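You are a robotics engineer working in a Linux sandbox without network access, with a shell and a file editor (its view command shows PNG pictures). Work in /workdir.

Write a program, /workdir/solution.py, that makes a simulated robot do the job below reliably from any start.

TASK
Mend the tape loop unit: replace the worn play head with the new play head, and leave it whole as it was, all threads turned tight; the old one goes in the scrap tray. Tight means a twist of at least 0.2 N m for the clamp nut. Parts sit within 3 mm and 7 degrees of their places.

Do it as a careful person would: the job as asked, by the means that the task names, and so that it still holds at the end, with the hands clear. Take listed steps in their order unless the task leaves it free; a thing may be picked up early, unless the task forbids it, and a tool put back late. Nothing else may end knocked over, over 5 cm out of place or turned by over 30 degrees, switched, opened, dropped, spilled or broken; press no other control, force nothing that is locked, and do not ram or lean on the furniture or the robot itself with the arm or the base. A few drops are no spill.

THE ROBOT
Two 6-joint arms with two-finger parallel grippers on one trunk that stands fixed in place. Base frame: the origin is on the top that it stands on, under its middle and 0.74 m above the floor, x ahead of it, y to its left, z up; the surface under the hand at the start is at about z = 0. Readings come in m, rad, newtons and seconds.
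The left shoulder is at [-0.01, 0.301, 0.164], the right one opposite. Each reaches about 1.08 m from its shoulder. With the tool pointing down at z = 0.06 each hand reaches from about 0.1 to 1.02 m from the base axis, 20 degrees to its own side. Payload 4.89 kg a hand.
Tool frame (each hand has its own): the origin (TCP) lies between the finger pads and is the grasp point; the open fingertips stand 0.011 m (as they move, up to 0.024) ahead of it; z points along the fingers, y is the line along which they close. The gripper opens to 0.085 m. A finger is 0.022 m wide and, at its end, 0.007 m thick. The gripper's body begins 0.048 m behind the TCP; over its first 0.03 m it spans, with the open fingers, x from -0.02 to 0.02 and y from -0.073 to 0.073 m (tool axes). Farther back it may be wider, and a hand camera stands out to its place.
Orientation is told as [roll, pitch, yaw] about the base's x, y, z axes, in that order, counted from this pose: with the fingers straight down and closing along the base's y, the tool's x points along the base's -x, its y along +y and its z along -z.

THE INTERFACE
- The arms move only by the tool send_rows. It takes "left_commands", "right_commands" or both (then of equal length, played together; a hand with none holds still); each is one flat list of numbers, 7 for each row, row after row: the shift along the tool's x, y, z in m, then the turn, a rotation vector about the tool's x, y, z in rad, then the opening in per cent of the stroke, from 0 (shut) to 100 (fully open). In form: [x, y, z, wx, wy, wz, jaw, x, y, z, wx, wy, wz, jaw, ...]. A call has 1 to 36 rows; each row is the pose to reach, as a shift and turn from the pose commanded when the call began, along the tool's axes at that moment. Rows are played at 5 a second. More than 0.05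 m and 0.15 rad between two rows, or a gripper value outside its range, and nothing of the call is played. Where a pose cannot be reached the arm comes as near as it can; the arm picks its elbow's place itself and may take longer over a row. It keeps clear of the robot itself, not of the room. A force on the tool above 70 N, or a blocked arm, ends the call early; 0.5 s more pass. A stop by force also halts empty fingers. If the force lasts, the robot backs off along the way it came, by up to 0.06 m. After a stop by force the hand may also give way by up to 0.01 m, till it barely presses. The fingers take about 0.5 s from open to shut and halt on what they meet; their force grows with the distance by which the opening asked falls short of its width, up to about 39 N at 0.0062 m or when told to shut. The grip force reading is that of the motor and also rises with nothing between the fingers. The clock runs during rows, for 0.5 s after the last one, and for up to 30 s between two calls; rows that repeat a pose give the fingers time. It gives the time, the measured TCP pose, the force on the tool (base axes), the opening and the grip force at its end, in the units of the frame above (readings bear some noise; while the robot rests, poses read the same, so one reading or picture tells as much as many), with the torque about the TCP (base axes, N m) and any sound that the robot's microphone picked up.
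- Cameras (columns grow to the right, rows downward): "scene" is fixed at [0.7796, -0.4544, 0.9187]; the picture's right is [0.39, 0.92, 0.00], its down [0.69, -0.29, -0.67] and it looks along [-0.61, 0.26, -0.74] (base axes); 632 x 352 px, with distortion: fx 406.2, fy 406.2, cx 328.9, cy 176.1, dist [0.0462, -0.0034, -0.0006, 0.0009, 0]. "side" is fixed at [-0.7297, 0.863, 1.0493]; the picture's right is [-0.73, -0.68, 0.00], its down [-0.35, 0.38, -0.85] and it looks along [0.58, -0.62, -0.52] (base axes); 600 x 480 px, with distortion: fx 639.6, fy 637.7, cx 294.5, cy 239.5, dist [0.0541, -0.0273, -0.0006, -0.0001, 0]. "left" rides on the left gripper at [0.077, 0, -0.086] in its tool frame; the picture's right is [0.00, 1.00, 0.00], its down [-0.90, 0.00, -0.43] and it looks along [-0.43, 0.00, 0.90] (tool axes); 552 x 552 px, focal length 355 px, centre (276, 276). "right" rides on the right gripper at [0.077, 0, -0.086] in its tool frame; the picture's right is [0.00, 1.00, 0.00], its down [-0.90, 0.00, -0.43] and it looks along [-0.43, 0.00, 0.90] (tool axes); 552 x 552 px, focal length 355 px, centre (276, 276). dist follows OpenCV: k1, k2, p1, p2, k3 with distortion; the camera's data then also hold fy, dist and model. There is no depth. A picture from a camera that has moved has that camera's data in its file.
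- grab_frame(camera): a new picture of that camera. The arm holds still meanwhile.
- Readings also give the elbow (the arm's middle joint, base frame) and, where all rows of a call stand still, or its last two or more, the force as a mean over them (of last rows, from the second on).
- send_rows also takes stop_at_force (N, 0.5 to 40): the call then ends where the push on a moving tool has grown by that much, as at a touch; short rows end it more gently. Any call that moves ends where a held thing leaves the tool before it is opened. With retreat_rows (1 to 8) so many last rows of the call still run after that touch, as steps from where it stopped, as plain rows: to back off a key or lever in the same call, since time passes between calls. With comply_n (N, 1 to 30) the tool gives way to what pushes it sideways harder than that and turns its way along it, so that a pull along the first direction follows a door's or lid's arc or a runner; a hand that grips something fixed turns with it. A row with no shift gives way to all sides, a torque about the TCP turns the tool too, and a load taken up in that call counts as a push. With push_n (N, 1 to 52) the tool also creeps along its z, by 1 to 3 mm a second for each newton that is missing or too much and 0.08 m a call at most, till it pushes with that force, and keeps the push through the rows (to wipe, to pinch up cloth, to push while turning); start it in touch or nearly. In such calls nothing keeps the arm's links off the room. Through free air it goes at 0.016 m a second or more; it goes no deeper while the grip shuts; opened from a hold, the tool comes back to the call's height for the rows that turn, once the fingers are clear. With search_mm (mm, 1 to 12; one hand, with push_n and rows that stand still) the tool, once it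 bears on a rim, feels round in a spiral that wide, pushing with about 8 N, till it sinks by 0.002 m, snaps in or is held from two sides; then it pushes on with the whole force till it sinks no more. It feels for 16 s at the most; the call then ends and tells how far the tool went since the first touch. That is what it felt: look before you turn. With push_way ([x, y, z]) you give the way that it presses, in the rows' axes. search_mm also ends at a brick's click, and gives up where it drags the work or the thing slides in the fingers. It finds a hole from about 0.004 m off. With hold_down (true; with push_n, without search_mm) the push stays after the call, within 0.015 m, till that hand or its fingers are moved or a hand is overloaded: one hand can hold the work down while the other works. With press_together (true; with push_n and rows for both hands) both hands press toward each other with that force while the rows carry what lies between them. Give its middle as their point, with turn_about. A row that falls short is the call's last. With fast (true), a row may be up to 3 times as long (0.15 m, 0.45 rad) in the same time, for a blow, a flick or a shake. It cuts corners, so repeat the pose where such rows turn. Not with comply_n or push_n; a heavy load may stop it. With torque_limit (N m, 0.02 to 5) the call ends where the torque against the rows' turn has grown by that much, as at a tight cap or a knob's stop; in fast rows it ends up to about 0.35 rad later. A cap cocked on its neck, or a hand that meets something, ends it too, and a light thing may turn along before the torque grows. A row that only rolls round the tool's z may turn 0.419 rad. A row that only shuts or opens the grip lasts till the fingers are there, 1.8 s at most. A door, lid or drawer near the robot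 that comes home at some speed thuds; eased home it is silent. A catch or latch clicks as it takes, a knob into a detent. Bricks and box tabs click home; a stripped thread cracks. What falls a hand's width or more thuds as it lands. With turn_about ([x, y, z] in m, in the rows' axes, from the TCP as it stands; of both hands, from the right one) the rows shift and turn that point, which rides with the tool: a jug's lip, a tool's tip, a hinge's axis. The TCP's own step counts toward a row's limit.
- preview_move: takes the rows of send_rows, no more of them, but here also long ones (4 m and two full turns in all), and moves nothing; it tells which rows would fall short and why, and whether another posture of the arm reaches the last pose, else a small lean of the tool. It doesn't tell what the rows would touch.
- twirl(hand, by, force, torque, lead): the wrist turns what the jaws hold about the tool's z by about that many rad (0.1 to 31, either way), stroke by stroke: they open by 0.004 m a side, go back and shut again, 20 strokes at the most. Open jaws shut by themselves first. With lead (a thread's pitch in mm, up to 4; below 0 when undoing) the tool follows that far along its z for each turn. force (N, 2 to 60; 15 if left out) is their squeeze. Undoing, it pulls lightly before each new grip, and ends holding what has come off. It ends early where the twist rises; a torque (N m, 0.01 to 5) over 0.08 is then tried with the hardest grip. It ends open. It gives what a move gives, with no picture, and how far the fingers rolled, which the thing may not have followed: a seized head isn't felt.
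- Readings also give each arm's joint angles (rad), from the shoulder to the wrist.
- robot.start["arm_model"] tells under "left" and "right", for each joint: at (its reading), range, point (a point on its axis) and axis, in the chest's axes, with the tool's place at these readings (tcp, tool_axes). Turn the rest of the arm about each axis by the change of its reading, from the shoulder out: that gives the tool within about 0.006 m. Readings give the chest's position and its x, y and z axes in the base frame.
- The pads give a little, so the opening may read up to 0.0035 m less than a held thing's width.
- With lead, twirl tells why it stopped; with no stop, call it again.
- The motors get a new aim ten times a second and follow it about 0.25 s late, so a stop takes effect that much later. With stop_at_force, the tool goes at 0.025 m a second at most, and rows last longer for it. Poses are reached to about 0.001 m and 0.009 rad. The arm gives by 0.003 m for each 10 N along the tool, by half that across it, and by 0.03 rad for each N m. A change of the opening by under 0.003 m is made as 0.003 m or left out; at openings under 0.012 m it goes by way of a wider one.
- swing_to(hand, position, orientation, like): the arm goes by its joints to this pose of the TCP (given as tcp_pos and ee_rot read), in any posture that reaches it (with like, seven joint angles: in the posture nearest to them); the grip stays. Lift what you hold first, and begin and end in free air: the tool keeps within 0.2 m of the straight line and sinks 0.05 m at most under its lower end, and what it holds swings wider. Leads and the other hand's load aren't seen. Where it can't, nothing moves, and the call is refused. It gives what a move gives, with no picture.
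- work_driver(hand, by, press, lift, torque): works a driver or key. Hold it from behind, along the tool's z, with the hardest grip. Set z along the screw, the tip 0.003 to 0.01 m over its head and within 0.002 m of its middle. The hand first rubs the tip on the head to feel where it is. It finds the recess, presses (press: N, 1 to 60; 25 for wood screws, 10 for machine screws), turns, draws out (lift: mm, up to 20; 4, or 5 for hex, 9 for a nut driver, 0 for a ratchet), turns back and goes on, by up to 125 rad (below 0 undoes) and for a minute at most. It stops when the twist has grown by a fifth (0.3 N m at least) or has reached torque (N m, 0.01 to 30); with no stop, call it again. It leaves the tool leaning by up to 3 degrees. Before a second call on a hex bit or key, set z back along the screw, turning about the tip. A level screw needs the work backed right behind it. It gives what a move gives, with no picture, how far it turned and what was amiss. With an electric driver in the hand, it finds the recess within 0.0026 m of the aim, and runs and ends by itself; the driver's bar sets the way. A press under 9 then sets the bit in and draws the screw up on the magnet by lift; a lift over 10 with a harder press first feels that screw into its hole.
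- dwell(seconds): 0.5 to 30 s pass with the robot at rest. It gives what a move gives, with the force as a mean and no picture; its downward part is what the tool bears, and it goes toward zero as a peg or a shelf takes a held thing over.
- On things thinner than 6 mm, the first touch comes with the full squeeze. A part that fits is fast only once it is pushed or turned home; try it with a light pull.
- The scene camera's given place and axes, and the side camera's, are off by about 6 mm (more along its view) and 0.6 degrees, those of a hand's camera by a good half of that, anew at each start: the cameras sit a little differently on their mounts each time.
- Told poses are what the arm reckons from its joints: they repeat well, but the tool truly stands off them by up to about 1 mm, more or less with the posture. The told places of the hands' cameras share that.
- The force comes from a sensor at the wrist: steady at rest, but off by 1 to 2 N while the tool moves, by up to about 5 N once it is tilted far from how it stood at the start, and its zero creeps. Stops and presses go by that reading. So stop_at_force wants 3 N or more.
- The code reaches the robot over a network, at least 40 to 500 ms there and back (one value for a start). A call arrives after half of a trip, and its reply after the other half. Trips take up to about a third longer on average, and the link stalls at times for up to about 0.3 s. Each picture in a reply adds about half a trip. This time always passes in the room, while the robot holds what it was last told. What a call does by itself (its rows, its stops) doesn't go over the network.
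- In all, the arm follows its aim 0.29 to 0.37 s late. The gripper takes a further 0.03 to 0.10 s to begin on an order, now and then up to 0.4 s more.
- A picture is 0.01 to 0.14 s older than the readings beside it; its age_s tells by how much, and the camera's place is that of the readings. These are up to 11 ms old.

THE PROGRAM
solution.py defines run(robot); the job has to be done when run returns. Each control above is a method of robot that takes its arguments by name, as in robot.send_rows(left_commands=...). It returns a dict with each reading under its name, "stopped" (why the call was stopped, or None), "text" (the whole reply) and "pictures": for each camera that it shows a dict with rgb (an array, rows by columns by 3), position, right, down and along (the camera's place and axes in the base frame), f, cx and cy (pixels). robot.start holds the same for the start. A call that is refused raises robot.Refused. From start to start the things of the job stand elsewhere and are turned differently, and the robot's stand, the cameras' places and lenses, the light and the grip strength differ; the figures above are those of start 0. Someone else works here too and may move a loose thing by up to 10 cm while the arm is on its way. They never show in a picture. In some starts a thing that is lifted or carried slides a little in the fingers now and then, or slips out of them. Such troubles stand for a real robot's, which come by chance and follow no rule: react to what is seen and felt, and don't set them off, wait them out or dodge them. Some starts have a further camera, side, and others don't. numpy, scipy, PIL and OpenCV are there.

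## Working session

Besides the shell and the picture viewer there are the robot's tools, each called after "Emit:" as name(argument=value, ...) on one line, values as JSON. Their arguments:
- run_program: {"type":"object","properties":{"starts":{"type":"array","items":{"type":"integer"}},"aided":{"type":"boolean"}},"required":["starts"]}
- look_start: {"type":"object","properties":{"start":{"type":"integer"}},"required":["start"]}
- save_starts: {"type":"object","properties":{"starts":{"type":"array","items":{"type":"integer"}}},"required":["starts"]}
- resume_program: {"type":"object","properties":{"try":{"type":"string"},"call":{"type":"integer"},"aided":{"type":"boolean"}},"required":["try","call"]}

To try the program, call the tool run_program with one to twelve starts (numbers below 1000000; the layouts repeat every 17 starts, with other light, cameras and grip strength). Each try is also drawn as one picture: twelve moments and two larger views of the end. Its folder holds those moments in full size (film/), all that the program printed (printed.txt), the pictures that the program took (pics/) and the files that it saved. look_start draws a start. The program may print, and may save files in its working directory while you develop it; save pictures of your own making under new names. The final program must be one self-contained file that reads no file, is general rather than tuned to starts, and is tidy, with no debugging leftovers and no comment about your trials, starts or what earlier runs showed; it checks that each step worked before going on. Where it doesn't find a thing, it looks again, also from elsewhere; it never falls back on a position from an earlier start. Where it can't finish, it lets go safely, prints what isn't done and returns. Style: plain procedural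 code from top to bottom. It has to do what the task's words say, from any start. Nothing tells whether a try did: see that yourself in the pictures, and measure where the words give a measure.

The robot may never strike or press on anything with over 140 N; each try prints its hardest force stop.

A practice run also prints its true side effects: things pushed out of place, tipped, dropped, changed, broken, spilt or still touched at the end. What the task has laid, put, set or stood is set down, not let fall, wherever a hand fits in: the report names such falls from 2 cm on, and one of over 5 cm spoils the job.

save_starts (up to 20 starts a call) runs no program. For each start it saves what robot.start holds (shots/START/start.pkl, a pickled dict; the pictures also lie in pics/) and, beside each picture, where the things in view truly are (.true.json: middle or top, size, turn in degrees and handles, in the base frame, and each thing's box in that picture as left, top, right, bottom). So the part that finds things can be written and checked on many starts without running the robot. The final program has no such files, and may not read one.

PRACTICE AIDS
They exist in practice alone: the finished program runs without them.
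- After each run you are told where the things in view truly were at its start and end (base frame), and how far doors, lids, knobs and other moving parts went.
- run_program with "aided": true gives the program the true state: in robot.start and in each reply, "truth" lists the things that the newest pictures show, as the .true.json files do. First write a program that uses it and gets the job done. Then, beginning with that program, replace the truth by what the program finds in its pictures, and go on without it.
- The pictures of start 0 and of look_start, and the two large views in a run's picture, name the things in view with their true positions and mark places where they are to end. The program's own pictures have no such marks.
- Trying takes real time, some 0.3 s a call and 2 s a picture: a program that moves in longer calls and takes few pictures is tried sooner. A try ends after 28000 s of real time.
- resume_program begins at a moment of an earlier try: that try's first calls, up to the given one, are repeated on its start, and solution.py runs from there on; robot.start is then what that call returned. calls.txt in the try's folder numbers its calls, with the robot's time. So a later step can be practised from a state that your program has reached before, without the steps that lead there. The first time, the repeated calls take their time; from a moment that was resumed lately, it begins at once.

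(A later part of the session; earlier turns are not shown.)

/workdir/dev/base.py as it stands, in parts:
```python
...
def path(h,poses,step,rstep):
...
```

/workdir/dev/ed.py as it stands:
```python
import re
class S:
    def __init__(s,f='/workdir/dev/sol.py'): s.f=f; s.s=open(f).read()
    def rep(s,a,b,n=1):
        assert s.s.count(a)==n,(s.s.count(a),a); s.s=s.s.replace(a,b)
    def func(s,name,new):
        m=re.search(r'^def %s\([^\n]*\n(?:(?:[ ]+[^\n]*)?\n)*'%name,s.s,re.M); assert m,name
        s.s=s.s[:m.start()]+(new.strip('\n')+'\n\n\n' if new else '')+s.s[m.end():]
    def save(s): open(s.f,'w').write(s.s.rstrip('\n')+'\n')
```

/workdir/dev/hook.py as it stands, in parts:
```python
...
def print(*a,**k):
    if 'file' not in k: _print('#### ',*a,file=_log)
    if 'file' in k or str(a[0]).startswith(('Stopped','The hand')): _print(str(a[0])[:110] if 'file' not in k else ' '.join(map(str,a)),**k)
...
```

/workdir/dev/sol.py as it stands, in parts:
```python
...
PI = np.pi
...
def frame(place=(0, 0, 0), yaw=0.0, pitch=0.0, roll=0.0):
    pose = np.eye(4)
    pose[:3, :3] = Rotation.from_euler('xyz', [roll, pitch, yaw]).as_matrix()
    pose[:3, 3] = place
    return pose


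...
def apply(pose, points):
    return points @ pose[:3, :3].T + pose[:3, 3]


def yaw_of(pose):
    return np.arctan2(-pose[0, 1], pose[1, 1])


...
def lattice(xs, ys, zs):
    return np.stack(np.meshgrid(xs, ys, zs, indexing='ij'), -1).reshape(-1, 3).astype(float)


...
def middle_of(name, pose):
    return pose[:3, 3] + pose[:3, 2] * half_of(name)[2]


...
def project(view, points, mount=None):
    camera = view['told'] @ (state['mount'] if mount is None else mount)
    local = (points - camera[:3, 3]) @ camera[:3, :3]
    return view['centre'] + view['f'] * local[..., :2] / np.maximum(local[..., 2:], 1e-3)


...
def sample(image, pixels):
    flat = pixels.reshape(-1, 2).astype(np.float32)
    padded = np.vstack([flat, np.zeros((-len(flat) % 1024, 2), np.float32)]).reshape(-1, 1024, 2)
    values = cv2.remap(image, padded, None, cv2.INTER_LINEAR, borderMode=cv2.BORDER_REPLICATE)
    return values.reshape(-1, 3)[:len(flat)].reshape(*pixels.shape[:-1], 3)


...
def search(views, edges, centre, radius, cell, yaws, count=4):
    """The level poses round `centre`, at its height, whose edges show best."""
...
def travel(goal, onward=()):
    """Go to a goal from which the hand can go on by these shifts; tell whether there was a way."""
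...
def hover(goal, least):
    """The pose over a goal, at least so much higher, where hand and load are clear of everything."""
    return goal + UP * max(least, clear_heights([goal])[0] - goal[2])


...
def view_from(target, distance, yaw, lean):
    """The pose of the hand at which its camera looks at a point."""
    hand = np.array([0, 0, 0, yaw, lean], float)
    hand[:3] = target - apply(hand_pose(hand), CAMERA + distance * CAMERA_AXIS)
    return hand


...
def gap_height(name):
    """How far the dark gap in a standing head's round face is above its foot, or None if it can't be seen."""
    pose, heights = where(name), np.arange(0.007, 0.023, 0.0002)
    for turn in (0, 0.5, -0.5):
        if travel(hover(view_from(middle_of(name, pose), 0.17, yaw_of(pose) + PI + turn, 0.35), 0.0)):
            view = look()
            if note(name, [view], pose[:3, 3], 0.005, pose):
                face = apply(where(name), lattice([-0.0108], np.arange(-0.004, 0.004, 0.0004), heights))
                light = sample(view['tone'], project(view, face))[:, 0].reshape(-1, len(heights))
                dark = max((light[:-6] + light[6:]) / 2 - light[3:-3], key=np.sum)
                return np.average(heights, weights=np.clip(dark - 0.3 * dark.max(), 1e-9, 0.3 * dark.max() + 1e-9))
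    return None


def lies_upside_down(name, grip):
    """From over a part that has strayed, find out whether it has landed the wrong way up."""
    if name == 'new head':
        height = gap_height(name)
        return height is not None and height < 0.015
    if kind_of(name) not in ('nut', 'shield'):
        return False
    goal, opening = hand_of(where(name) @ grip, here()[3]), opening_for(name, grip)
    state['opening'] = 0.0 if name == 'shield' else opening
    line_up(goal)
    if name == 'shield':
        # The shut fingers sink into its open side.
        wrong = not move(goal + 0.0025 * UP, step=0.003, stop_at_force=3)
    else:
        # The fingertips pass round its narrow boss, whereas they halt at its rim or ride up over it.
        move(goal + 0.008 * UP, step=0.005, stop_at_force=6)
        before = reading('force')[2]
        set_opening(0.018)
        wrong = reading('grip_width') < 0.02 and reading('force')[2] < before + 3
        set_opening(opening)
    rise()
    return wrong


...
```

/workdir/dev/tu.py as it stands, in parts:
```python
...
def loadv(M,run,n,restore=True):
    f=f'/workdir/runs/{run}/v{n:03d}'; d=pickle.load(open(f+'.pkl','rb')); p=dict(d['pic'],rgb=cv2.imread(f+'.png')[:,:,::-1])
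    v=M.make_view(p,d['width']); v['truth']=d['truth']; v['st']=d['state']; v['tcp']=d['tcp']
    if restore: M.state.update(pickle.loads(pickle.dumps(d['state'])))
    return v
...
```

```bash
cd /workdir; cat dev/hook.py; cat dev/headtest.py; cat dev/mk.sh; cat dev/sum.sh; cat dev/t25.py
```

```text
# ======================= DEV HOOK (not part of the final program)
import pickle as _pk, sys as _sys, time as _time, traceback as _tb
_log=open('log.txt','w',buffering=1)
def L(*a): print(*a,file=_log)
_D={'n':0,'pic':0,'truth':{},'t':0}
def _r(x,k=1000,d=1): return np.round(np.array(x,float)*k,d).tolist()
_TN={'cover':'head cover','left nut':'clamp nut','right nut':'clamp nut','bar':'clamp bar','shield':'head shield','worn head':'worn play head','new head':'new play head','unit':'tape loop unit','tray':'scrap tray','pad':'spare head pad','leaflet':'echo leaflet'}
def _true(name,near):
    c=[t for t in _D.get('now',[]) if t['name']==_TN[name]]
    return min(c,key=lambda t:np.linalg.norm(np.array(t['centre'])-near)) if c else None
class _Proxy:
    def __init__(s,r): s.r=r; s.start=r.start; s.Refused=r.Refused
    def __getattr__(s,name):
        def call(**kw):
            _D['n']+=1
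            who='<'.join([f.name for f in _tb.extract_stack()[-8:-1][::-1] if f.name not in('play','wrapped','retry','run','_run','<module>','call','main')][:3])
            try: rep=getattr(s.r,name)(**kw)
            except s.r.Refused as e: L(_D['n'],who,'REFUSED',str(e)[:200]); raise
            if name=='preview_move':
                if 'every row' not in rep['text']: L(_D['n'],'preview:',rep['text'].replace('\n',' ')[27:100])
                return rep
            if 'truth' in rep:
                _D['now']=rep['truth']; held=state.get('held'); cnt={}
                for t in rep['truth']:
                    if 'centre' not in t or 'lead' in t['name'] and 'board' not in t['name'] or 'plug' in t['name']: continue
                    k=t['name']
                    if k=='clamp nut':
                        old=_D.get('nuts',[])
                        if len(old)==2 and not(held and 'nut' in held[0]) and min(np.linalg.norm(np.array(o)-t['centre']) for o in old)>.0035: L('   !!MOVED nut',old,'->',t['centre'],t.get('tilt'))
                        continue
                    o=_D['truth'].get(k)
                    if held and _TN[held[0]]==k: _D['truth'][k]=t; continue
                    if o is None: _D['truth'][k]=t
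                    elif np.linalg.norm(np.array(o['centre'])-t['centre'])>.0035 or abs(o.get('tilt',0)-t.get('tilt',0))>5:
                        L('   !!MOVED',k,o['centre'],o.get('yaw'),o.get('tilt'),'->',t['centre'],t.get('yaw'),t.get('tilt')); _D['truth'][k]=t
                _D['nuts']=[t['centre'] for t in rep['truth'] if t['name']=='clamp nut']
            if name=='grab_frame':
                _D['pic']+=1; p=dict(rep['pictures'][kw['camera']]); img=p.pop('rgb')
                cv2.imwrite('v%03d.png'%_D['pic'],img[:,:,::-1])
                _pk.dump(dict(pic=p,truth=rep.get('truth',[]),width=float(reading('grip_width')),tcp=measured(),state={k:v for k,v in state.items() if k not in('robot','reply','near pictures','far pictures')},refs={k:[(v.get('n'),v['places'],v['hand']) for v in state.get(k,[])] for k in('near pictures','far pictures')},hand=here()),open('v%03d.pkl'%_D['pic'],'wb'))
                L(_D['n'],who,'PIC',_D['pic']); return rep
            sd=state.get('side','left'); n=len(kw.get(sd+'_commands',[]))//7
            opt={k:v for k,v in kw.items() if 'commands' not in k}
            ex=[l for l in rep['text'].split('\n') if not l.startswith(('left_','right_','time','chest','left joints','right joints','head pan','truth'))]
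            ih=''
            if state.get('held'):
                nm,off=state['held']; ro,pi,ya=rep['left_ee_rot']; T=frame(rep['left_tcp_pos'],ya,pi,ro)@DOWN
                c=apply(T@off,half_of(nm)*[0,0,1]); t=_true(nm,c)
                if t: ih='IH %s y%.0f t%s'%(_r((np.array(t['centre'])-c)@T[:3,:3],d=0),np.degrees(wrap(np.radians(t['yaw'])-yaw_of(T@off),PI/2)) if 'nut' not in nm else 0,t['tilt'])
            L(_D['n'],'t%.0f'%rep['time'],who,n,opt or '',_r(rep[sd+'_tcp_pos']),_r(rep[sd+'_ee_rot'][1:],1,2),'F',rep[sd+'_force'],'T',rep[sd+'_ft_torque'][2],'w',_r(rep[sd+'_grip_width']),ih,' '.join(ex)[:200])
            return rep
        return call
_find=find
def find(name,views,centre,radius,known=None):
    t0=_time.process_time(); q,shape,pose=_find(name,views,centre,radius,known)
    c=middle_of(name,pose) if name in SEATS else apply(pose,np.array([0,.012 if name=='unit' else 0,0])); t=_true(name,c)
    L('   FIND',name,'r',round(radius,3),'q %.2f'%q,shape,_r(pose[:3,3]),'%.1f'%np.degrees(yaw_of(pose)),('ERR %s %.1f tilt %s'%(_r(c[:2]-t['centre'][:2]),np.degrees(wrap(yaw_of(pose)-np.radians(t['yaw']),PI/2)),t['tilt'])) if t else '','%.1fs'%(_time.process_time()-t0))
    return q,shape,pose
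_fit=fit
def fit(views,edges,start,slack,reaches=(5,3,2,2),mount_slack=0.0):
    r=_fit(views,edges,start,slack,reaches,mount_slack)
    if _tb.extract_stack()[-2].name not in('find','<listcomp>') and not(len(edges)<80 and state['held']): L('   FIT',_tb.extract_stack()[-2].name,'q %.2f'%r[1],_r(to_twist(between(start,r[0]))))
    return r
_look=look
def look():
    v=_look(); v['n']=_D['pic']; return v
_fo=fit_outline
def fit_outline(name,views,votes,centre,radius):
    t0=_time.process_time(); pose,q=_fo(name,views,votes,centre,radius); c=middle_of(name,pose); t=_true(name,c)
    L('   OUTLINE',name,'r',radius,'q %.2f'%q,_r(c,d=0),'tilt %.0f'%np.degrees(np.arccos(abs(pose[2,2]))),('ERR %s tilt %s'%(_r(c-t['centre'],d=0),t['tilt'])) if t else '','%.1fs'%(_time.process_time()-t0))
    return pose,q
_lud=lies_upside_down
def lies_upside_down(name,grip):
    r=_lud(name,grip); t=_true(name,middle_of(name,where(name))); L('   PROBE',kind_of(name),'%s/t%s'%(r,t and t['tilt'])); return r
_gh=gap_height
def gap_height(name):
    r=_gh(name); t=_true(name,middle_of(name,where(name))); L('   GAP',r and round(r*1000,2),'t',t and t['tilt']); return r
_retry=retry
def retry(step,*a,**k):
    L('==== STEP',step.__name__,*a,'t',state['reply']['time']); return _retry(step,*a,**k)
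_print=print
def print(*a,**k):
    if 'file' not in k: _print('#### ',*a,file=_log)
    if 'file' in k or str(a[0]).startswith(('Stopped','The hand')): _print(str(a[0])[:110] if 'file' not in k else ' '.join(map(str,a)),**k)
_run=run
def run(robot):
    try: _run(_Proxy(robot))
    except Exception: L(_tb.format_exc()); raise
    L('==== END t',state['reply']['time'],'mount',_r(to_twist(state['mount'])))

def _run(robot):
    state.update(robot=robot, reply=robot.start, mount=np.eye(4), wood=np.zeros(3), held=None,
                 bare=np.zeros((1, 1), bool), snapped=False, stood=np.zeros(3), random=np.random.default_rng(0),
                 things={}, shapes={}, lost=set(), strayed=set(), wedged=set(),
                 seated={name: seat for name, seat in SEATS.items() if name != 'new head'})
    state['near pictures'], state['far pictures'] = [], []
    n='new head'
    try:
        retry(park_right_arm); retry(take_stock); retry(approach,n); gap_height(n)
        state['things'][n], state['shapes'][n] = where(n) @ tipped(n, PI), None
        retry(approach,n); state['strayed'].add(n); retry(approach,n)
    except Trouble as e: print('Stopped',e)
#!/bin/sh
cd /workdir; cat dev/sol.py dev/hook.py $@ > solution.py; python3 -m py_compile solution.py
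#!/bin/sh
# sum.sh runnumber
for d in /workdir/runs/$1_start*; do echo "--- $(basename $d) $(grep '==== END' $d/log.txt | cut -c10-18)"; grep -E "####|MOVED|thud|crack" $d/log.txt | sed -e 's/Trying again, as//' -e 's/, / /g' -e 's/ F \[.*heard/ heard/' | cut -c1-${2:-120} | uniq -c | head -${3:-8}; done
# rectify the round face of standing new heads
from tu import *
import sol as M, re
from sol import *
ims=[]; cnt={}
for run in sorted(glob.glob('/workdir/runs/02[4-7]_*')):
    r=os.path.basename(run); pic=0
    for l in open(run+'/log.txt'):
        m=re.search(r'PIC (\d+)',l)
        if m: pic=int(m[1])
        m=re.search(r'FIND new head r \S+ q (\S+) head (\[.*?\]) (\S+) ERR .* tilt (\d+)',l)
        if m and float(m[1])>.7:
            v=loadv(M,r,pic); p=frame(np.array(eval(m[2]))/1000,np.radians(float(m[3]))); to=between(p,v['told'])[:3,3]
            az=np.degrees(np.arctan2(to[1],-to[0])); el=np.degrees(np.arctan2(to[2],np.hypot(*to[:2])))
            if abs(az)<50 and el<68 and cnt.get(m[4],0)<12:
                cnt[m[4]]=cnt.get(m[4],0)+1
                g=lattice([-.0108],np.linspace(.008,-.008,80),np.linspace(.035,-.005,200)).reshape(80,200,3).transpose(1,0,2)
                im=sample(v['rgb'],project(v,apply(p,g)))[...,::-1]; im=np.ascontiguousarray((255*np.clip(im/im.max(),0,1)).astype(np.uint8))
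                for z in (25,100,175): cv2.line(im,(0,z),(8,z),(0,0,255),1)
                cv2.putText(im,'t%s e%.0f'%(m[4],el),(0,10),0,.35,(255,0,0),1); ims.append(im)
print(cnt); sheet(ims,15)
```

```bash
cd /workdir; for d in runs/028_*; do echo "-- $d"; grep -n -B4 "GAP" $d/log.txt | grep -E "PIC|FIND|GAP" | cut -c1-170; done; cat dev/t24.py; cat dev/tu.py
```

```text
-- runs/028_start0
65-   FIND new head r 0.11 q 1.00 head [141.1, 145.6, 0.0] 178.7 ERR [1.1, 0.6] -0.3 tilt 0 0.0s
67-69 look<look<gap_height PIC 15
68-   FIND new head r 0.005 q 1.03 head [141.3, 145.5, 0.0] 179.1 ERR [1.3, 0.5] 0.1 tilt 0 0.0s
69:   GAP 18.18 t 0
111-   FIND new head r 0.11 q 1.03 head [154.1, 145.4, 0.0] -1.1 ERR [1.1, 0.4] -1.1 tilt 180 0.0s
113-117 look<look<gap_height PIC 23
114-   FIND new head r 0.005 q 1.03 head [154.0, 145.1, 0.0] -0.9 ERR [1.0, 0.1] -0.9 tilt 180 0.0s
115:   GAP 19.31 t 180
-- runs/028_start10
53-   FIND new head r 0.11 q 1.00 head [379.2, 384.9, 0.0] -179.7 ERR [-0.8, -0.1] 0.3 tilt 0 0.0s
55-57 look<look<gap_height PIC 15
56-   FIND new head r 0.005 q 0.97 head [379.3, 385.2, 0.0] 180.0 ERR [-0.7, 0.2] -0.0 tilt 0 0.0s
57:   GAP 11.92 t 0
105-108 look<look<gap_height PIC 23
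106-   FIND new head r 0.005 q 1.03 head [378.7, 384.1, 0.0] 0.6 ERR [-0.3, 0.1] 0.6 tilt 180 0.0s
107:   GAP 14.49 t 180
145-   FIND new head r 0.11 q 1.01 head [379.3, 383.9, 0.0] 179.3 ERR [-0.7, 0.9] -0.7 tilt 0 0.0s
147-153 look<look<gap_height PIC 30
148-   FIND new head r 0.005 q 1.03 head [379.9, 383.4, 0.0] 179.7 ERR [-0.1, 0.4] -0.3 tilt 0 0.0s
149:   GAP 20.7 t 0
-- runs/028_start12
59-   FIND new head r 0.11 q 1.00 head [365.0, 355.8, 0.0] -90.1 ERR [0.0, 0.8] -0.1 tilt 0 0.0s
61-63 look<look<gap_height PIC 15
62-   FIND new head r 0.005 q 1.00 head [365.2, 356.1, 0.0] -90.1 ERR [0.2, 1.1] -0.1 tilt 0 0.0s
63:   GAP 22.05 t 0
105-   FIND new head r 0.11 q 1.02 head [365.5, 353.6, 0.0] 179.4 ERR [0.5, 0.6] -0.6 tilt 180 0.0s
107-111 look<look<gap_height PIC 23
108-   FIND new head r 0.005 q 1.03 head [365.6, 354.0, 0.0] 179.7 ERR [0.6, 1.0] -0.3 tilt 180 0.0s
109:   GAP 20.18 t 180
-- runs/028_start14
71-   FIND new head r 0.11 q 0.97 head [334.4, 309.5, 0.0] -90.1 ERR [-0.6, -0.5] -0.1 tilt 0 0.0s
73-75 look<look<gap_height PIC 15
74-   FIND new head r 0.005 q 1.03 head [334.5, 309.5, 0.0] -90.0 ERR [-0.5, -0.5] 0.0 tilt 0 0.0s
75:   GAP 21.84 t 0
212-   FIND new head r 0.11 q 1.03 head [335.0, 312.3, 0.0] -90.8 ERR [-1.0, -0.7] -0.8 tilt 0 0.0s
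214-249 look<look<gap_height PIC 60
215-   FIND new head r 0.005 q 1.03 head [335.0, 312.1, 0.0] -89.6 ERR [-1.0, -0.9] 0.4 tilt 0 0.0s
216:   GAP 21.58 t 0
-- runs/028_start2
67-69 look<look<gap_height PIC 15
68-   FIND new head r 0.005 q 1.03 head [380.8, 309.7, 0.0] 0.0 ERR [-1.2, -0.3] 0.0 tilt 0 0.0s
69:   GAP 22.36 t 0
112-   FIND new head r 0.11 q 1.03 head [379.5, 308.8, 0.0] 179.6 ERR [-0.5, -0.2] -0.4 tilt 180 0.0s
114-118 look<look<gap_height PIC 23
115-   FIND new head r 0.005 q 1.03 head [379.7, 308.7, 0.0] 179.8 ERR [-0.3, -0.3] -0.2 tilt 180 0.0s
116:   GAP 20.6 t 180
-- runs/028_start8
62-   FIND new head r 0.11 q 1.00 head [379.8, 384.8, 0.0] 44.8 ERR [-1.2, -0.2] -0.2 tilt 0 0.0s
64-66 look<look<gap_height PIC 15
65-   FIND new head r 0.005 q 1.03 head [379.8, 385.5, 0.0] 44.6 ERR [-1.2, 0.5] -0.4 tilt 0 0.0s
66:   GAP 14.9 t 0
114-   FIND new head r 0.11 q 0.84 head [380.0, 400.0, 0.0] 90.2 ERR [-0.0, 0.0] 0.2 tilt 180 0.0s
116-120 look<look<gap_height PIC 23
117-   FIND new head r 0.005 q 1.03 head [379.4, 400.1, 0.0] 90.0 ERR [-0.6, 0.1] -0.0 tilt 180 0.0s
118:   GAP 11.94 t 180
165-171 look<look<gap_height PIC 30
166-   FIND new head r 0.005 q 1.03 head [379.2, 398.0, 0.0] -0.1 ERR [-0.8, 0.0] -0.1 tilt 0 0.0s
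167:   GAP 21.19 t 0
# close crops of a thing: t24.py truthname run:pics
from tu import *
import sol as M
ims=[]; name=sys.argv[1]; half=float(os.environ.get('H',.026))
for a in sys.argv[2:]:
    r,ns=a.split(':'); r=r.replace('_','_start')
    for n in ns.split(','):
        v=loadv(M,r,int(n)); t=[t for t in v['truth'] if t['name']==name]
        if not t: continue
        t=t[0]; e=np.zeros((1,12)); e[0,3]=1
        ims.append(crop(M,v,e,M.frame(t['centre']),half,int(os.environ.get('SZ',260)),f"{r[:3]}_{r[9:]} {n} y{t['yaw']} t{t['tilt']}"))
sheet(ims,int(os.environ.get('C',5)))
import sys,pickle,time,glob,os; sys.path.insert(0,'/workdir/dev')
import numpy as np, cv2
np.set_printoptions(precision=2,suppress=True,linewidth=200)
def load(M,f):
    d=pickle.load(open(f,'rb')); v=M.make_view(d['pictures']['left'],d['last']['left_grip_width'] if 'last' in d else 0.085); v['truth']={t['name']:t for t in d.get('truth',[])}; v['last']=d.get('last'); v['name']=f
    return v
def crop(M,v,edges,T,half,size=300,text=''):
    c=M.apply(T,edges[:,:3].mean(0)); uv=M.project(v,c); d=np.linalg.norm(c-v['told'][:3,3]); s=size/(2*half*v['f']/d)
    A=np.array([[-s,0,size/2+s*uv[0]],[0,-s,size/2+s*uv[1]]])
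    im=cv2.warpAffine(v['rgb'][:,:,::-1],A,(size,size),flags=cv2.INTER_CUBIC); im=np.ascontiguousarray((255*np.clip(im/max(np.percentile(im,99.5),1),0,1)**.7).astype(np.uint8))
    t=M.trace(v,edges,T,2)
    for i,p in enumerate(M.project(v,M.apply(T,edges[:,:3]))@A[:,:2].T+A[:,2]):
        if np.abs(p).max()<1e4: cv2.circle(im,(int(p[0]),int(p[1])),1,(0,255,0) if t['weights'][i]>.3 and abs(t['offsets'][i])<1.2 else (0,0,255) if t['seen'][i] else (255,0,0),-1)
    cv2.putText(im,text,(3,14),0,.45,(255,255,0),1)
    return im
def sheet(ims,cols,out='/workdir/tmp/m.png'):
    ims=list(ims)
    while len(ims)%cols: ims.append(ims[0]*0)
    cv2.imwrite(out,np.vstack([np.hstack(ims[i:i+cols]) for i in range(0,len(ims),cols)]))
def rundir(s): return f'/workdir/runs/{"008" if s in (2,3,8,11) else "013"}_start{s}'
def loadv(M,run,n,restore=True):
    f=f'/workdir/runs/{run}/v{n:03d}'; d=pickle.load(open(f+'.pkl','rb')); p=dict(d['pic'],rgb=cv2.imread(f+'.png')[:,:,::-1])
    v=M.make_view(p,d['width']); v['truth']=d['truth']; v['st']=d['state']; v['tcp']=d['tcp']
    if restore: M.state.update(pickle.loads(pickle.dumps(d['state'])))
    return v
def full(M,v,edges,T,size=552,text=''):
    im=np.ascontiguousarray((255*(v['rgb'][::-1,::-1,::-1]/255)**.7).astype(np.uint8)); im=cv2.resize(im,(size,size),interpolation=cv2.INTER_CUBIC); k=size/552
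    t=M.trace(v,edges,T,2)
    for i,p in enumerate((551.5-M.project(v,M.apply(T,edges[:,:3])))*k):
        if np.abs(p).max()<1e4: cv2.circle(im,(int(p[0]),int(p[1])),1,(0,255,0) if t['weights'][i]>.3 and abs(t['offsets'][i])<1.2 else (0,0,255) if t['seen'][i] else (255,0,0),-1)
    cv2.putText(im,text,(3,14),0,.45,(255,255,0),1)
    return im
```

```bash
cd /workdir/dev; H=.028 SZ=240 C=5 python3 t24.py "new play head" 028_0:15,23 028_10:15,23,30 028_12:15,23 028_8:15,23,30
```

```text
(no output)
```

View /workdir/tmp/m.png

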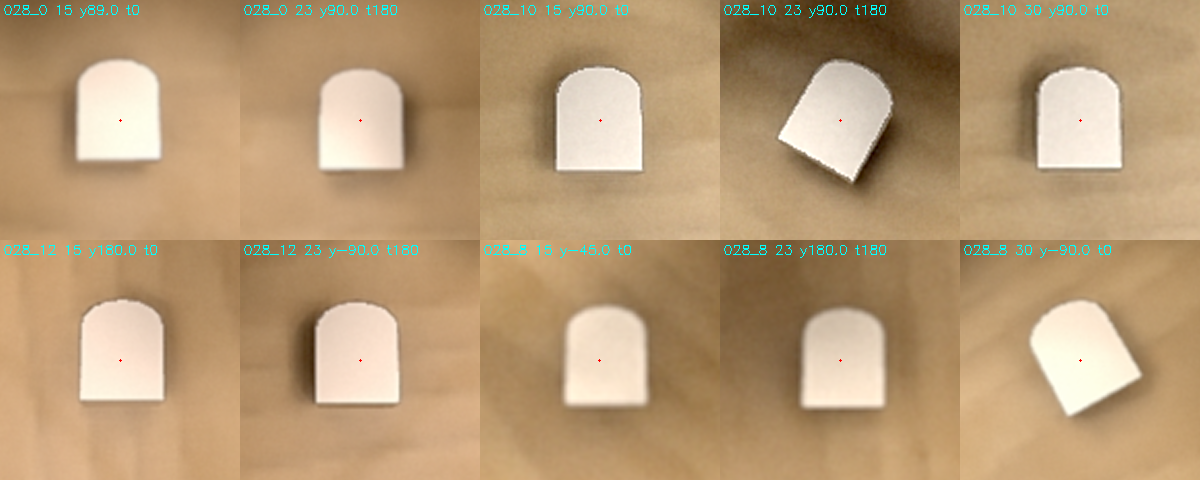

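```bash
cd /workdir/dev; cat > e28.py <<'E'
from ed import *
s=S()
s.rep("view_from(middle_of(name, pose), 0.17, yaw_of(pose) + PI + turn, 0.35)","view_from(middle_of(name, pose), 0.17, yaw_of(pose) + turn, lean)")
s.rep("""    for turn in (0, 0.5, -0.5):
        if travel(hover(view_from(middle_of""","""    for turn, lean in product((0, 0.5, -0.5), (-0.25, 0)):
        if travel(hover(view_from(middle_of""")
s.save()
E
python3 e28.py; cd ..; sh dev/mk.sh dev/headtest.py
```

```text
(no output)
```

Emit:
run_program(starts=[0,2,8,10,12,5], aided=true)

```text
start 0: the program ran to its end; ended at 270 s after 180 calls; force stops 0; side effects: none; picture: runs/029_start0/film.png
truly, at the start (base frame, m): tape loop unit middle [0.196, -0.108, 0.066], turned -86.0 degrees; new play head middle [0.16, 0.183, 0.011], turned -86.0 degrees; head cover middle [0.184, -0.109, 0.105], turned -86.0 degrees; echo scrap top [0.24, -0.363, 0.004], turned -89.0 degrees; echo leaflet middle [0.463, -0.039, 0.133], turned -94.0 degrees; red kids t-shirt middle [0.452, -0.618, 0.044], its own corners (two of the hem, then the upper outer ends) [[0.446, -0.558, 0.01], [0.46, -0.619, 0.006], [0.349, -0.661, 0.005], [0.534, -0.571, 0.005]], the middle of its top edge [0.422, -0.663, 0.009], 16% lying open; merch bin middle [0.44, -0.613, 0.043], turned -90.0 degrees
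truly, at the end (base frame, m): tape loop unit middle [0.196, -0.108, 0.066], turned -86.0 degrees; new play head middle [0.153, 0.145, 0.015], turned -91.0 degrees; head cover middle [0.184, -0.109, 0.105], turned -86.0 degrees; echo scrap top [0.24, -0.363, 0.004], turned -89.0 degrees; spare head pad middle [0.22, 0.2, 0.006], turned -83.0 degrees; purple mini plug middle [0.242, 0.407, 0.014], turned 90.0 degrees; red mini plug middle [0.242, 0.439, 0.014], turned 90.0 degrees; green mini plug middle [0.242, 0.471, 0.014], turned 90.0 degrees; echo leaflet middle [0.463, -0.039, 0.133], turned -94.0 degrees; purple mini lead middle [0.395, 0.407, 0.011]; orange mini plug middle [0.242, 0.503, 0.014], turned 90.0 degrees; red mini lead middle [0.395, 0.439, 0.011]; left lead board middle [0.395, 0.455, 0.004], turned -90.0 degrees; green mini lead middle [0.395, 0.471, 0.011]; orange mini lead middle [0.395, 0.503, 0.011]

start 2: the program ran to its end; ended at 316 s after 206 calls; force stops 0; side effects: none; picture: runs/029_start2/film.png
truly, at the start (base frame, m): tape loop unit middle [0.177, 0.099, 0.066], turned -92.0 degrees; new play head middle [0.196, 0.325, 0.027], turned -113.0 degrees; head cover middle [0.165, 0.099, 0.105], turned -92.0 degrees; echo scrap top [0.158, -0.247, 0.004], turned -104.0 degrees; echo leaflet middle [0.44, -0.031, 0.133], turned -77.0 degrees; purple mini plug middle [0.499, 0.557, 0.014], turned -90.0 degrees; red mini plug middle [0.499, 0.589, 0.014], turned -90.0 degrees; green mini plug middle [0.499, 0.621, 0.014], turned -90.0 degrees; orange mini plug middle [0.499, 0.653, 0.014], turned -90.0 degrees; purple mini lead middle [0.345, 0.557, 0.011]; red mini lead middle [0.345, 0.589, 0.011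]; green mini lead middle [0.345, 0.621, 0.011]; left lead board middle [0.345, 0.605, 0.004], turned -90.0 degrees; orange mini lead middle [0.345, 0.653, 0.011]
truly, at the end (base frame, m): tape loop unit middle [0.177, 0.099, 0.066], turned -92.0 degrees; new play head middle [0.38, 0.31, 0.015], turned -89.0 degrees; head cover middle [0.165, 0.099, 0.105], turned -92.0 degrees; echo scrap top [0.158, -0.247, 0.004], turned -104.0 degrees; spare head pad middle [0.178, 0.342, 0.006], turned -79.0 degrees; purple mini lead middle [0.345, 0.557, 0.011]; purple mini plug middle [0.499, 0.557, 0.014], turned -90.0 degrees; red mini lead middle [0.345, 0.589, 0.011]; guitar body middle [0.241, 0.273, -0.163], turned -90.0 degrees; left lead board middle [0.345, 0.605, 0.004], turned -90.0 degrees; red mini plug middle [0.499, 0.589, 0.014], turned -90.0 degrees; purple mini plug middle [0.192, 0.557, 0.014], turned 90.0 degrees; cork mat middle [0.242, 0.27, -0.198], turned -90.0 degrees; green mini lead middle [0.345, 0.621, 0.011]; green mini plug middle [0.499, 0.621, 0.014], turned -90.0 degrees; red mini plug middle [0.192, 0.589, 0.014], turned 90.0 degrees

start 8: the program ran to its end; ended at 264 s after 168 calls; force stops 0; side effects: none; picture: runs/029_start8/film.png
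truly, at the start (base frame, m): tape loop unit middle [0.164, 0.074, 0.066], turned -92.0 degrees; new play head middle [0.212, 0.44, 0.015], turned -89.0 degrees; head cover middle [0.152, 0.075, 0.105], turned -92.0 degrees; echo scrap top [0.242, -0.183, 0.004], turned -97.0 degrees; echo leaflet middle [0.469, 0.064, 0.133], turned -74.0 degrees; purple mini plug middle [0.549, 0.607, 0.014], turned -90.0 degrees; spare head pad middle [0.23, 0.39, 0.006], turned -90.0 degrees; purple mini lead middle [0.395, 0.607, 0.011]; red mini plug middle [0.549, 0.639, 0.014], turned -90.0 degrees; red mini lead middle [0.395, 0.639, 0.011]; green mini plug middle [0.549, 0.671, 0.014], turned -90.0 degrees; left lead board middle [0.395, 0.655, 0.004], turned -90.0 degrees
truly, at the end (base frame, m): tape loop unit middle [0.164, 0.074, 0.066], turned -92.0 degrees; new play head middle [0.38, 0.398, 0.015], turned -88.0 degrees; head cover middle [0.152, 0.075, 0.105], turned -92.0 degrees; echo scrap top [0.242, -0.183, 0.004], turned -97.0 degrees; spare head pad middle [0.23, 0.39, 0.006], turned -90.0 degrees; purple mini lead middle [0.395, 0.607, 0.011]; red mini lead middle [0.395, 0.639, 0.011]; purple mini plug middle [0.242, 0.607, 0.014], turned 90.0 degrees; left lead board middle [0.395, 0.655, 0.004], turned -90.0 degrees; purple mini plug middle [0.549, 0.607, 0.014], turned -90.0 degrees; green mini lead middle [0.395, 0.671, 0.011]; red mini plug middle [0.242, 0.639, 0.014], turned 90.0 degrees; red mini plug middle [0.549, 0.639, 0.014], turned -90.0 degrees; green mini plug middle [0.242, 0.671, 0.014], turned 90.0 degrees; orange mini lead middle [0.395, 0.703, 0.011]; green mini plug middle [0.549, 0.671, 0.014], turned -90.0 degrees

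start 10: the program ran to its end; ended at 252 s after 153 calls; force stops 0; side effects: none; picture: runs/029_start10/film.png
truly, at the start (base frame, m): tape loop unit middle [0.206, 0.087, 0.066], turned -107.0 degrees; new play head middle [0.287, 0.427, 0.009], turned 105.0 degrees; head cover middle [0.194, 0.091, 0.105], turned -107.0 degrees; echo scrap top [0.263, -0.215, 0.004], turned -72.0 degrees; echo leaflet middle [0.506, 0.054, 0.133], turned -92.0 degrees; purple mini plug middle [0.549, 0.607, 0.014], turned -90.0 degrees; spare head pad middle [0.22, 0.403, 0.006], turned -86.0 degrees; purple mini lead middle [0.395, 0.607, 0.011]; red mini plug middle [0.549, 0.639, 0.014], turned -90.0 degrees; red mini lead middle [0.395, 0.639, 0.011]
truly, at the end (base frame, m): tape loop unit middle [0.206, 0.087, 0.066], turned -107.0 degrees; new play head middle [0.38, 0.383, 0.015], turned 89.0 degrees; head cover middle [0.194, 0.091, 0.105], turned -107.0 degrees; echo scrap top [0.263, -0.215, 0.004], turned -72.0 degrees; spare head pad middle [0.22, 0.403, 0.006], turned -86.0 degrees; purple mini lead middle [0.395, 0.607, 0.011]; red mini lead middle [0.395, 0.639, 0.011]; purple mini plug middle [0.242, 0.607, 0.014], turned 90.0 degrees; left lead board middle [0.395, 0.655, 0.004], turned -90.0 degrees; red mini plug middle [0.242, 0.639, 0.014], turned 90.0 degrees; green mini lead middle [0.395, 0.671, 0.011]; green mini plug middle [0.242, 0.671, 0.014], turned 90.0 degrees; orange mini lead middle [0.395, 0.703, 0.011]; echo leaflet middle [0.506, 0.054, 0.133], turned -92.0 degrees; orange mini plug middle [0.242, 0.703, 0.014], turned 90.0 degrees

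start 12: the program ran to its end; ended at 267 s after 159 calls; force stops 0; side effects: none; picture: runs/029_start12/film.png
truly, at the start (base frame, m): tape loop unit middle [0.225, 0.099, 0.066], turned -94.0 degrees; new play head middle [0.216, 0.437, 0.027], turned 150.0 degrees; head cover middle [0.213, 0.1, 0.105], turned -94.0 degrees; echo scrap top [0.227, -0.185, 0.004], turned -89.0 degrees; echo leaflet middle [0.517, 0.029, 0.133], turned -98.0 degrees; purple mini plug middle [0.549, 0.607, 0.014], turned -90.0 degrees; purple mini lead middle [0.395, 0.607, 0.011]
truly, at the end (base frame, m): tape loop unit middle [0.225, 0.099, 0.066], turned -94.0 degrees; new play head middle [0.365, 0.355, 0.015], turned -90.0 degrees; head cover middle [0.213, 0.1, 0.105], turned -94.0 degrees; echo scrap top [0.227, -0.185, 0.004], turned -89.0 degrees; spare head pad middle [0.231, 0.417, 0.006], turned -69.0 degrees; purple mini lead middle [0.395, 0.607, 0.011]; purple mini plug middle [0.242, 0.607, 0.014], turned 90.0 degrees; red mini lead middle [0.395, 0.639, 0.011]; left lead board middle [0.395, 0.655, 0.004], turned -90.0 degrees; red mini plug middle [0.242, 0.639, 0.014], turned 90.0 degrees; purple mini plug middle [0.549, 0.607, 0.014], turned -90.0 degrees; green mini lead middle [0.395, 0.671, 0.011]; red mini plug middle [0.549, 0.639, 0.014], turned -90.0 degrees; green mini plug middle [0.242, 0.671, 0.014], turned 90.0 degrees; echo leaflet middle [0.517, 0.029, 0.133], turned -98.0 degrees; orange mini lead middle [0.395, 0.703, 0.011]

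start 5: the program ran to its end; ended at 239 s after 133 calls; force stops 0; side effects: none; picture: runs/029_start5/film.png
truly, at the start (base frame, m): tape loop unit middle [0.215, 0.029, 0.066], turned -108.0 degrees; new play head middle [0.279, 0.333, 0.015], turned -112.0 degrees; head cover middle [0.203, 0.033, 0.105], turned -108.0 degrees; echo scrap top [0.247, -0.288, 0.004], turned -69.0 degrees; red kids t-shirt middle [0.452, -0.518, 0.044], its own corners (two of the hem, then the upper outer ends) [[0.446, -0.458, 0.01], [0.46, -0.519, 0.006], [0.349, -0.561, 0.005], [0.534, -0.471, 0.005]], the middle of its top edge [0.422, -0.563, 0.009], 16% lying open; echo leaflet middle [0.495, -0.013, 0.133], turned -98.0 degrees; merch bin middle [0.44, -0.513, 0.043], turned -90.0 degrees
truly, at the end (base frame, m): tape loop unit middle [0.215, 0.029, 0.066], turned -108.0 degrees; new play head middle [0.333, 0.264, 0.015], turned 44.0 degrees; head cover middle [0.203, 0.033, 0.105], turned -108.0 degrees; echo scrap top [0.247, -0.288, 0.004], turned -69.0 degrees; spare head pad middle [0.233, 0.302, 0.006], turned -87.0 degrees; purple mini lead middle [0.395, 0.507, 0.011]; purple mini plug middle [0.242, 0.507, 0.014], turned 90.0 degrees; red mini lead middle [0.395, 0.539, 0.011]; red mini plug middle [0.242, 0.539, 0.014], turned 90.0 degrees; left lead board middle [0.395, 0.555, 0.004], turned -90.0 degrees; echo leaflet middle [0.495, -0.013, 0.133], turned -98.0 degrees; green mini lead middle [0.395, 0.571, 0.011]; green mini plug middle [0.242, 0.571, 0.014], turned 90.0 degrees; purple mini plug middle [0.549, 0.507, 0.014], turned -90.0 degrees; orange mini lead middle [0.395, 0.603, 0.011]; red mini plug middle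 [0.549, 0.539, 0.014], turned -90.0 degrees
```

```bash
cd /workdir; for d in runs/029_*; do echo "-- $d"; grep -E "GAP|####|MOVED" $d/log.txt | cut -c1-170; grep -E "gap_height PIC" $d/log.txt | awk '{print $NF}' | xargs; done
```

```text
-- runs/029_start0
   !!MOVED new play head [0.16, 0.183, 0.011] -86.0 90 -> [0.163, 0.185, 0.011] -64.0 90
   GAP 15.67 t 0
   !!MOVED new play head [0.14, 0.145, 0.013] 90.0 80 -> [0.139, 0.145, 0.011] 90.0 90
   GAP 16.14 t 0
15 37
-- runs/029_start10
   GAP 15.89 t 0
   !!MOVED new play head [0.35, 0.385, 0.011] 178.0 90 -> [0.346, 0.385, 0.009] 0.0 90
   GAP 13.72 t 180
   GAP 15.85 t 0
15 23 30
-- runs/029_start12
   GAP 16.01 t 0
   GAP 14.07 t 180
   GAP 15.76 t 0
15 23 30
-- runs/029_start2
   GAP 16.12 t 0
   GAP 13.55 t 180
   GAP 15.85 t 0
15 36 43
-- runs/029_start5
   GAP 14.41 t 0
   !!MOVED new play head [0.365, 0.34, 0.011] 80.0 89 -> [0.362, 0.34, 0.009] 0.0 90
   GAP 14.09 t 180
   GAP 15.44 t 0
12 20 27
-- runs/029_start8
   GAP 15.87 t 0
   GAP 14.17 t 180
   !!MOVED new play head [0.47, 0.46, 0.01] -1.0 90 -> [0.468, 0.463, 0.009] 59.0 90
   GAP 15.89 t 0
15 23 30
```

```bash
cd /workdir/dev; grep -B6 "GAP 14.41" ../runs/029_start5/log.txt | cut -c1-200; H=.028 SZ=300 C=4 python3 t24.py "new play head" 029_5:12,20,27 029_0:15
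```

```text
33 t51 travel<go_over<approach 8  [279.2, 333.3, 90.8] [0.0, -0.39] F [0.2, 0.3, 0.3] T 0.01 w 85.3  
34 look<look<confirm PIC 11
   FIND new head r 0.11 q 0.90 head [278.8, 333.8, 0.0] -21.7 ERR [-0.2, 0.8] 0.3 tilt 0 0.0s
36 t54 travel<gap_height<gap_height 4  [282.5, 332.6, 82.1] [0.0, -0.38] F [0.2, -0.7, -0.3] T 0.0 w 85.3  
37 look<look<gap_height PIC 12
   FIND new head r 0.005 q 0.96 head [279.2, 333.6, 0.0] -22.7 ERR [0.2, 0.6] -0.7 tilt 0 0.0s
   GAP 14.41 t 0
```

View /workdir/tmp/m.png

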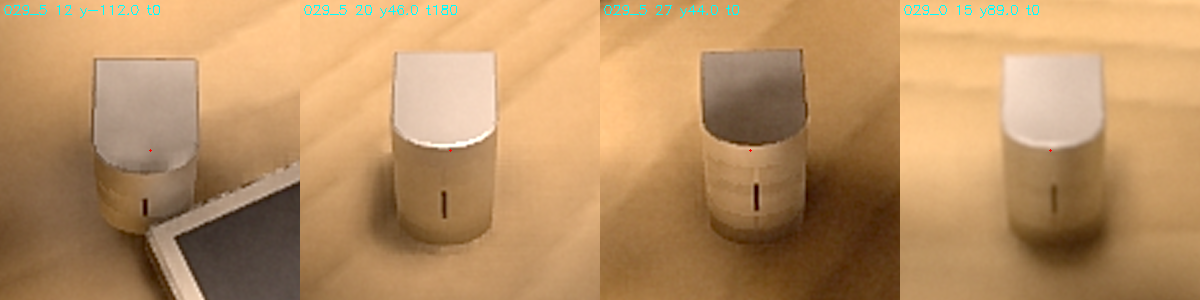

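```bash
cd /workdir/dev; cat > t26.py <<'E'
from tu import *
import sol as M, re
from sol import *
for run in sorted(glob.glob('/workdir/runs/029_*')):
    r=os.path.basename(run); pic=0
    for l in open(run+'/log.txt'):
        m=re.search(r'PIC (\d+)',l)
        if m: pic=int(m[1])
        m=re.search(r'FIND new head r \S+ q (\S+) head (\[.*?\]) (\S+) ERR .* tilt (\d+)',l)
        if m: p=frame(np.array(eval(m[2]))/1000,np.radians(float(m[3])))
        if 'GAP' in l:
            view=loadv(M,r,pic); heights=np.arange(0.024,0.014,-0.0001)
            face=apply(p,lattice([-0.0108],np.arange(-0.004,0.004,0.0004),heights))
            light=sample(view['tone'],project(view,face))[:,0].reshape(-1,len(heights))
            dark=max((light[:-6]+light[6:])/2-light[3:-3],key=np.sum)
            print(r,l.strip(),'top %.2f'%(1000*heights[np.argmax(dark>0.5*dark.max())]),'%.2f'%dark.max())
E
python3 t26.py
```

```text
029_start0 GAP 15.67 t 0 top 19.60 0.34
029_start0 GAP 16.14 t 0 top 20.00 0.34
029_start10 GAP 15.89 t 0 top 19.50 0.54
029_start10 GAP 13.72 t 180 top 17.60 0.83
029_start10 GAP 15.85 t 0 top 19.70 0.58
029_start12 GAP 16.01 t 0 top 20.00 0.53
029_start12 GAP 14.07 t 180 top 17.90 0.54
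029_start12 GAP 15.76 t 0 top 19.60 0.58
029_start2 GAP 16.12 t 0 top 19.90 0.52
029_start2 GAP 13.55 t 180 top 17.40 0.56
029_start2 GAP 15.85 t 0 top 19.70 0.58
029_start5 GAP 14.41 t 0 top 18.50 0.74
029_start5 GAP 14.09 t 180 top 18.00 0.59
029_start5 GAP 15.44 t 0 top 19.20 0.75
029_start8 GAP 15.87 t 0 top 19.80 0.38
029_start8 GAP 14.17 t 180 top 17.90 0.10
029_start8 GAP 15.89 t 0 top 19.80 0.44
```

```bash
cd /workdir/dev; cat > e29.py <<'E'
from ed import *
s=S()
s.rep('''"""How far the dark gap in a standing head's round face is above its foot, or None if it can't be seen."""''','''"""How far up the dark gap in a standing head's round face reaches, or None if it can't be seen."""''')
s.rep("np.arange(0.007, 0.023, 0.0002)","np.arange(0.024, 0.014, -0.0001)")
s.rep("return np.average(heights, weights=np.clip(dark - 0.3 * dark.max(), 1e-9, 0.3 * dark.max() + 1e-9))","return heights[np.argmax(dark > 0.5 * dark.max())]")
s.rep("height < 0.015","height < 0.0183")
s.save()
E
python3 e29.py; cd ..; cp dev/sol.py dev/sol_029.py; cp dev/sol.py solution.py
```

```text
(no output)
```

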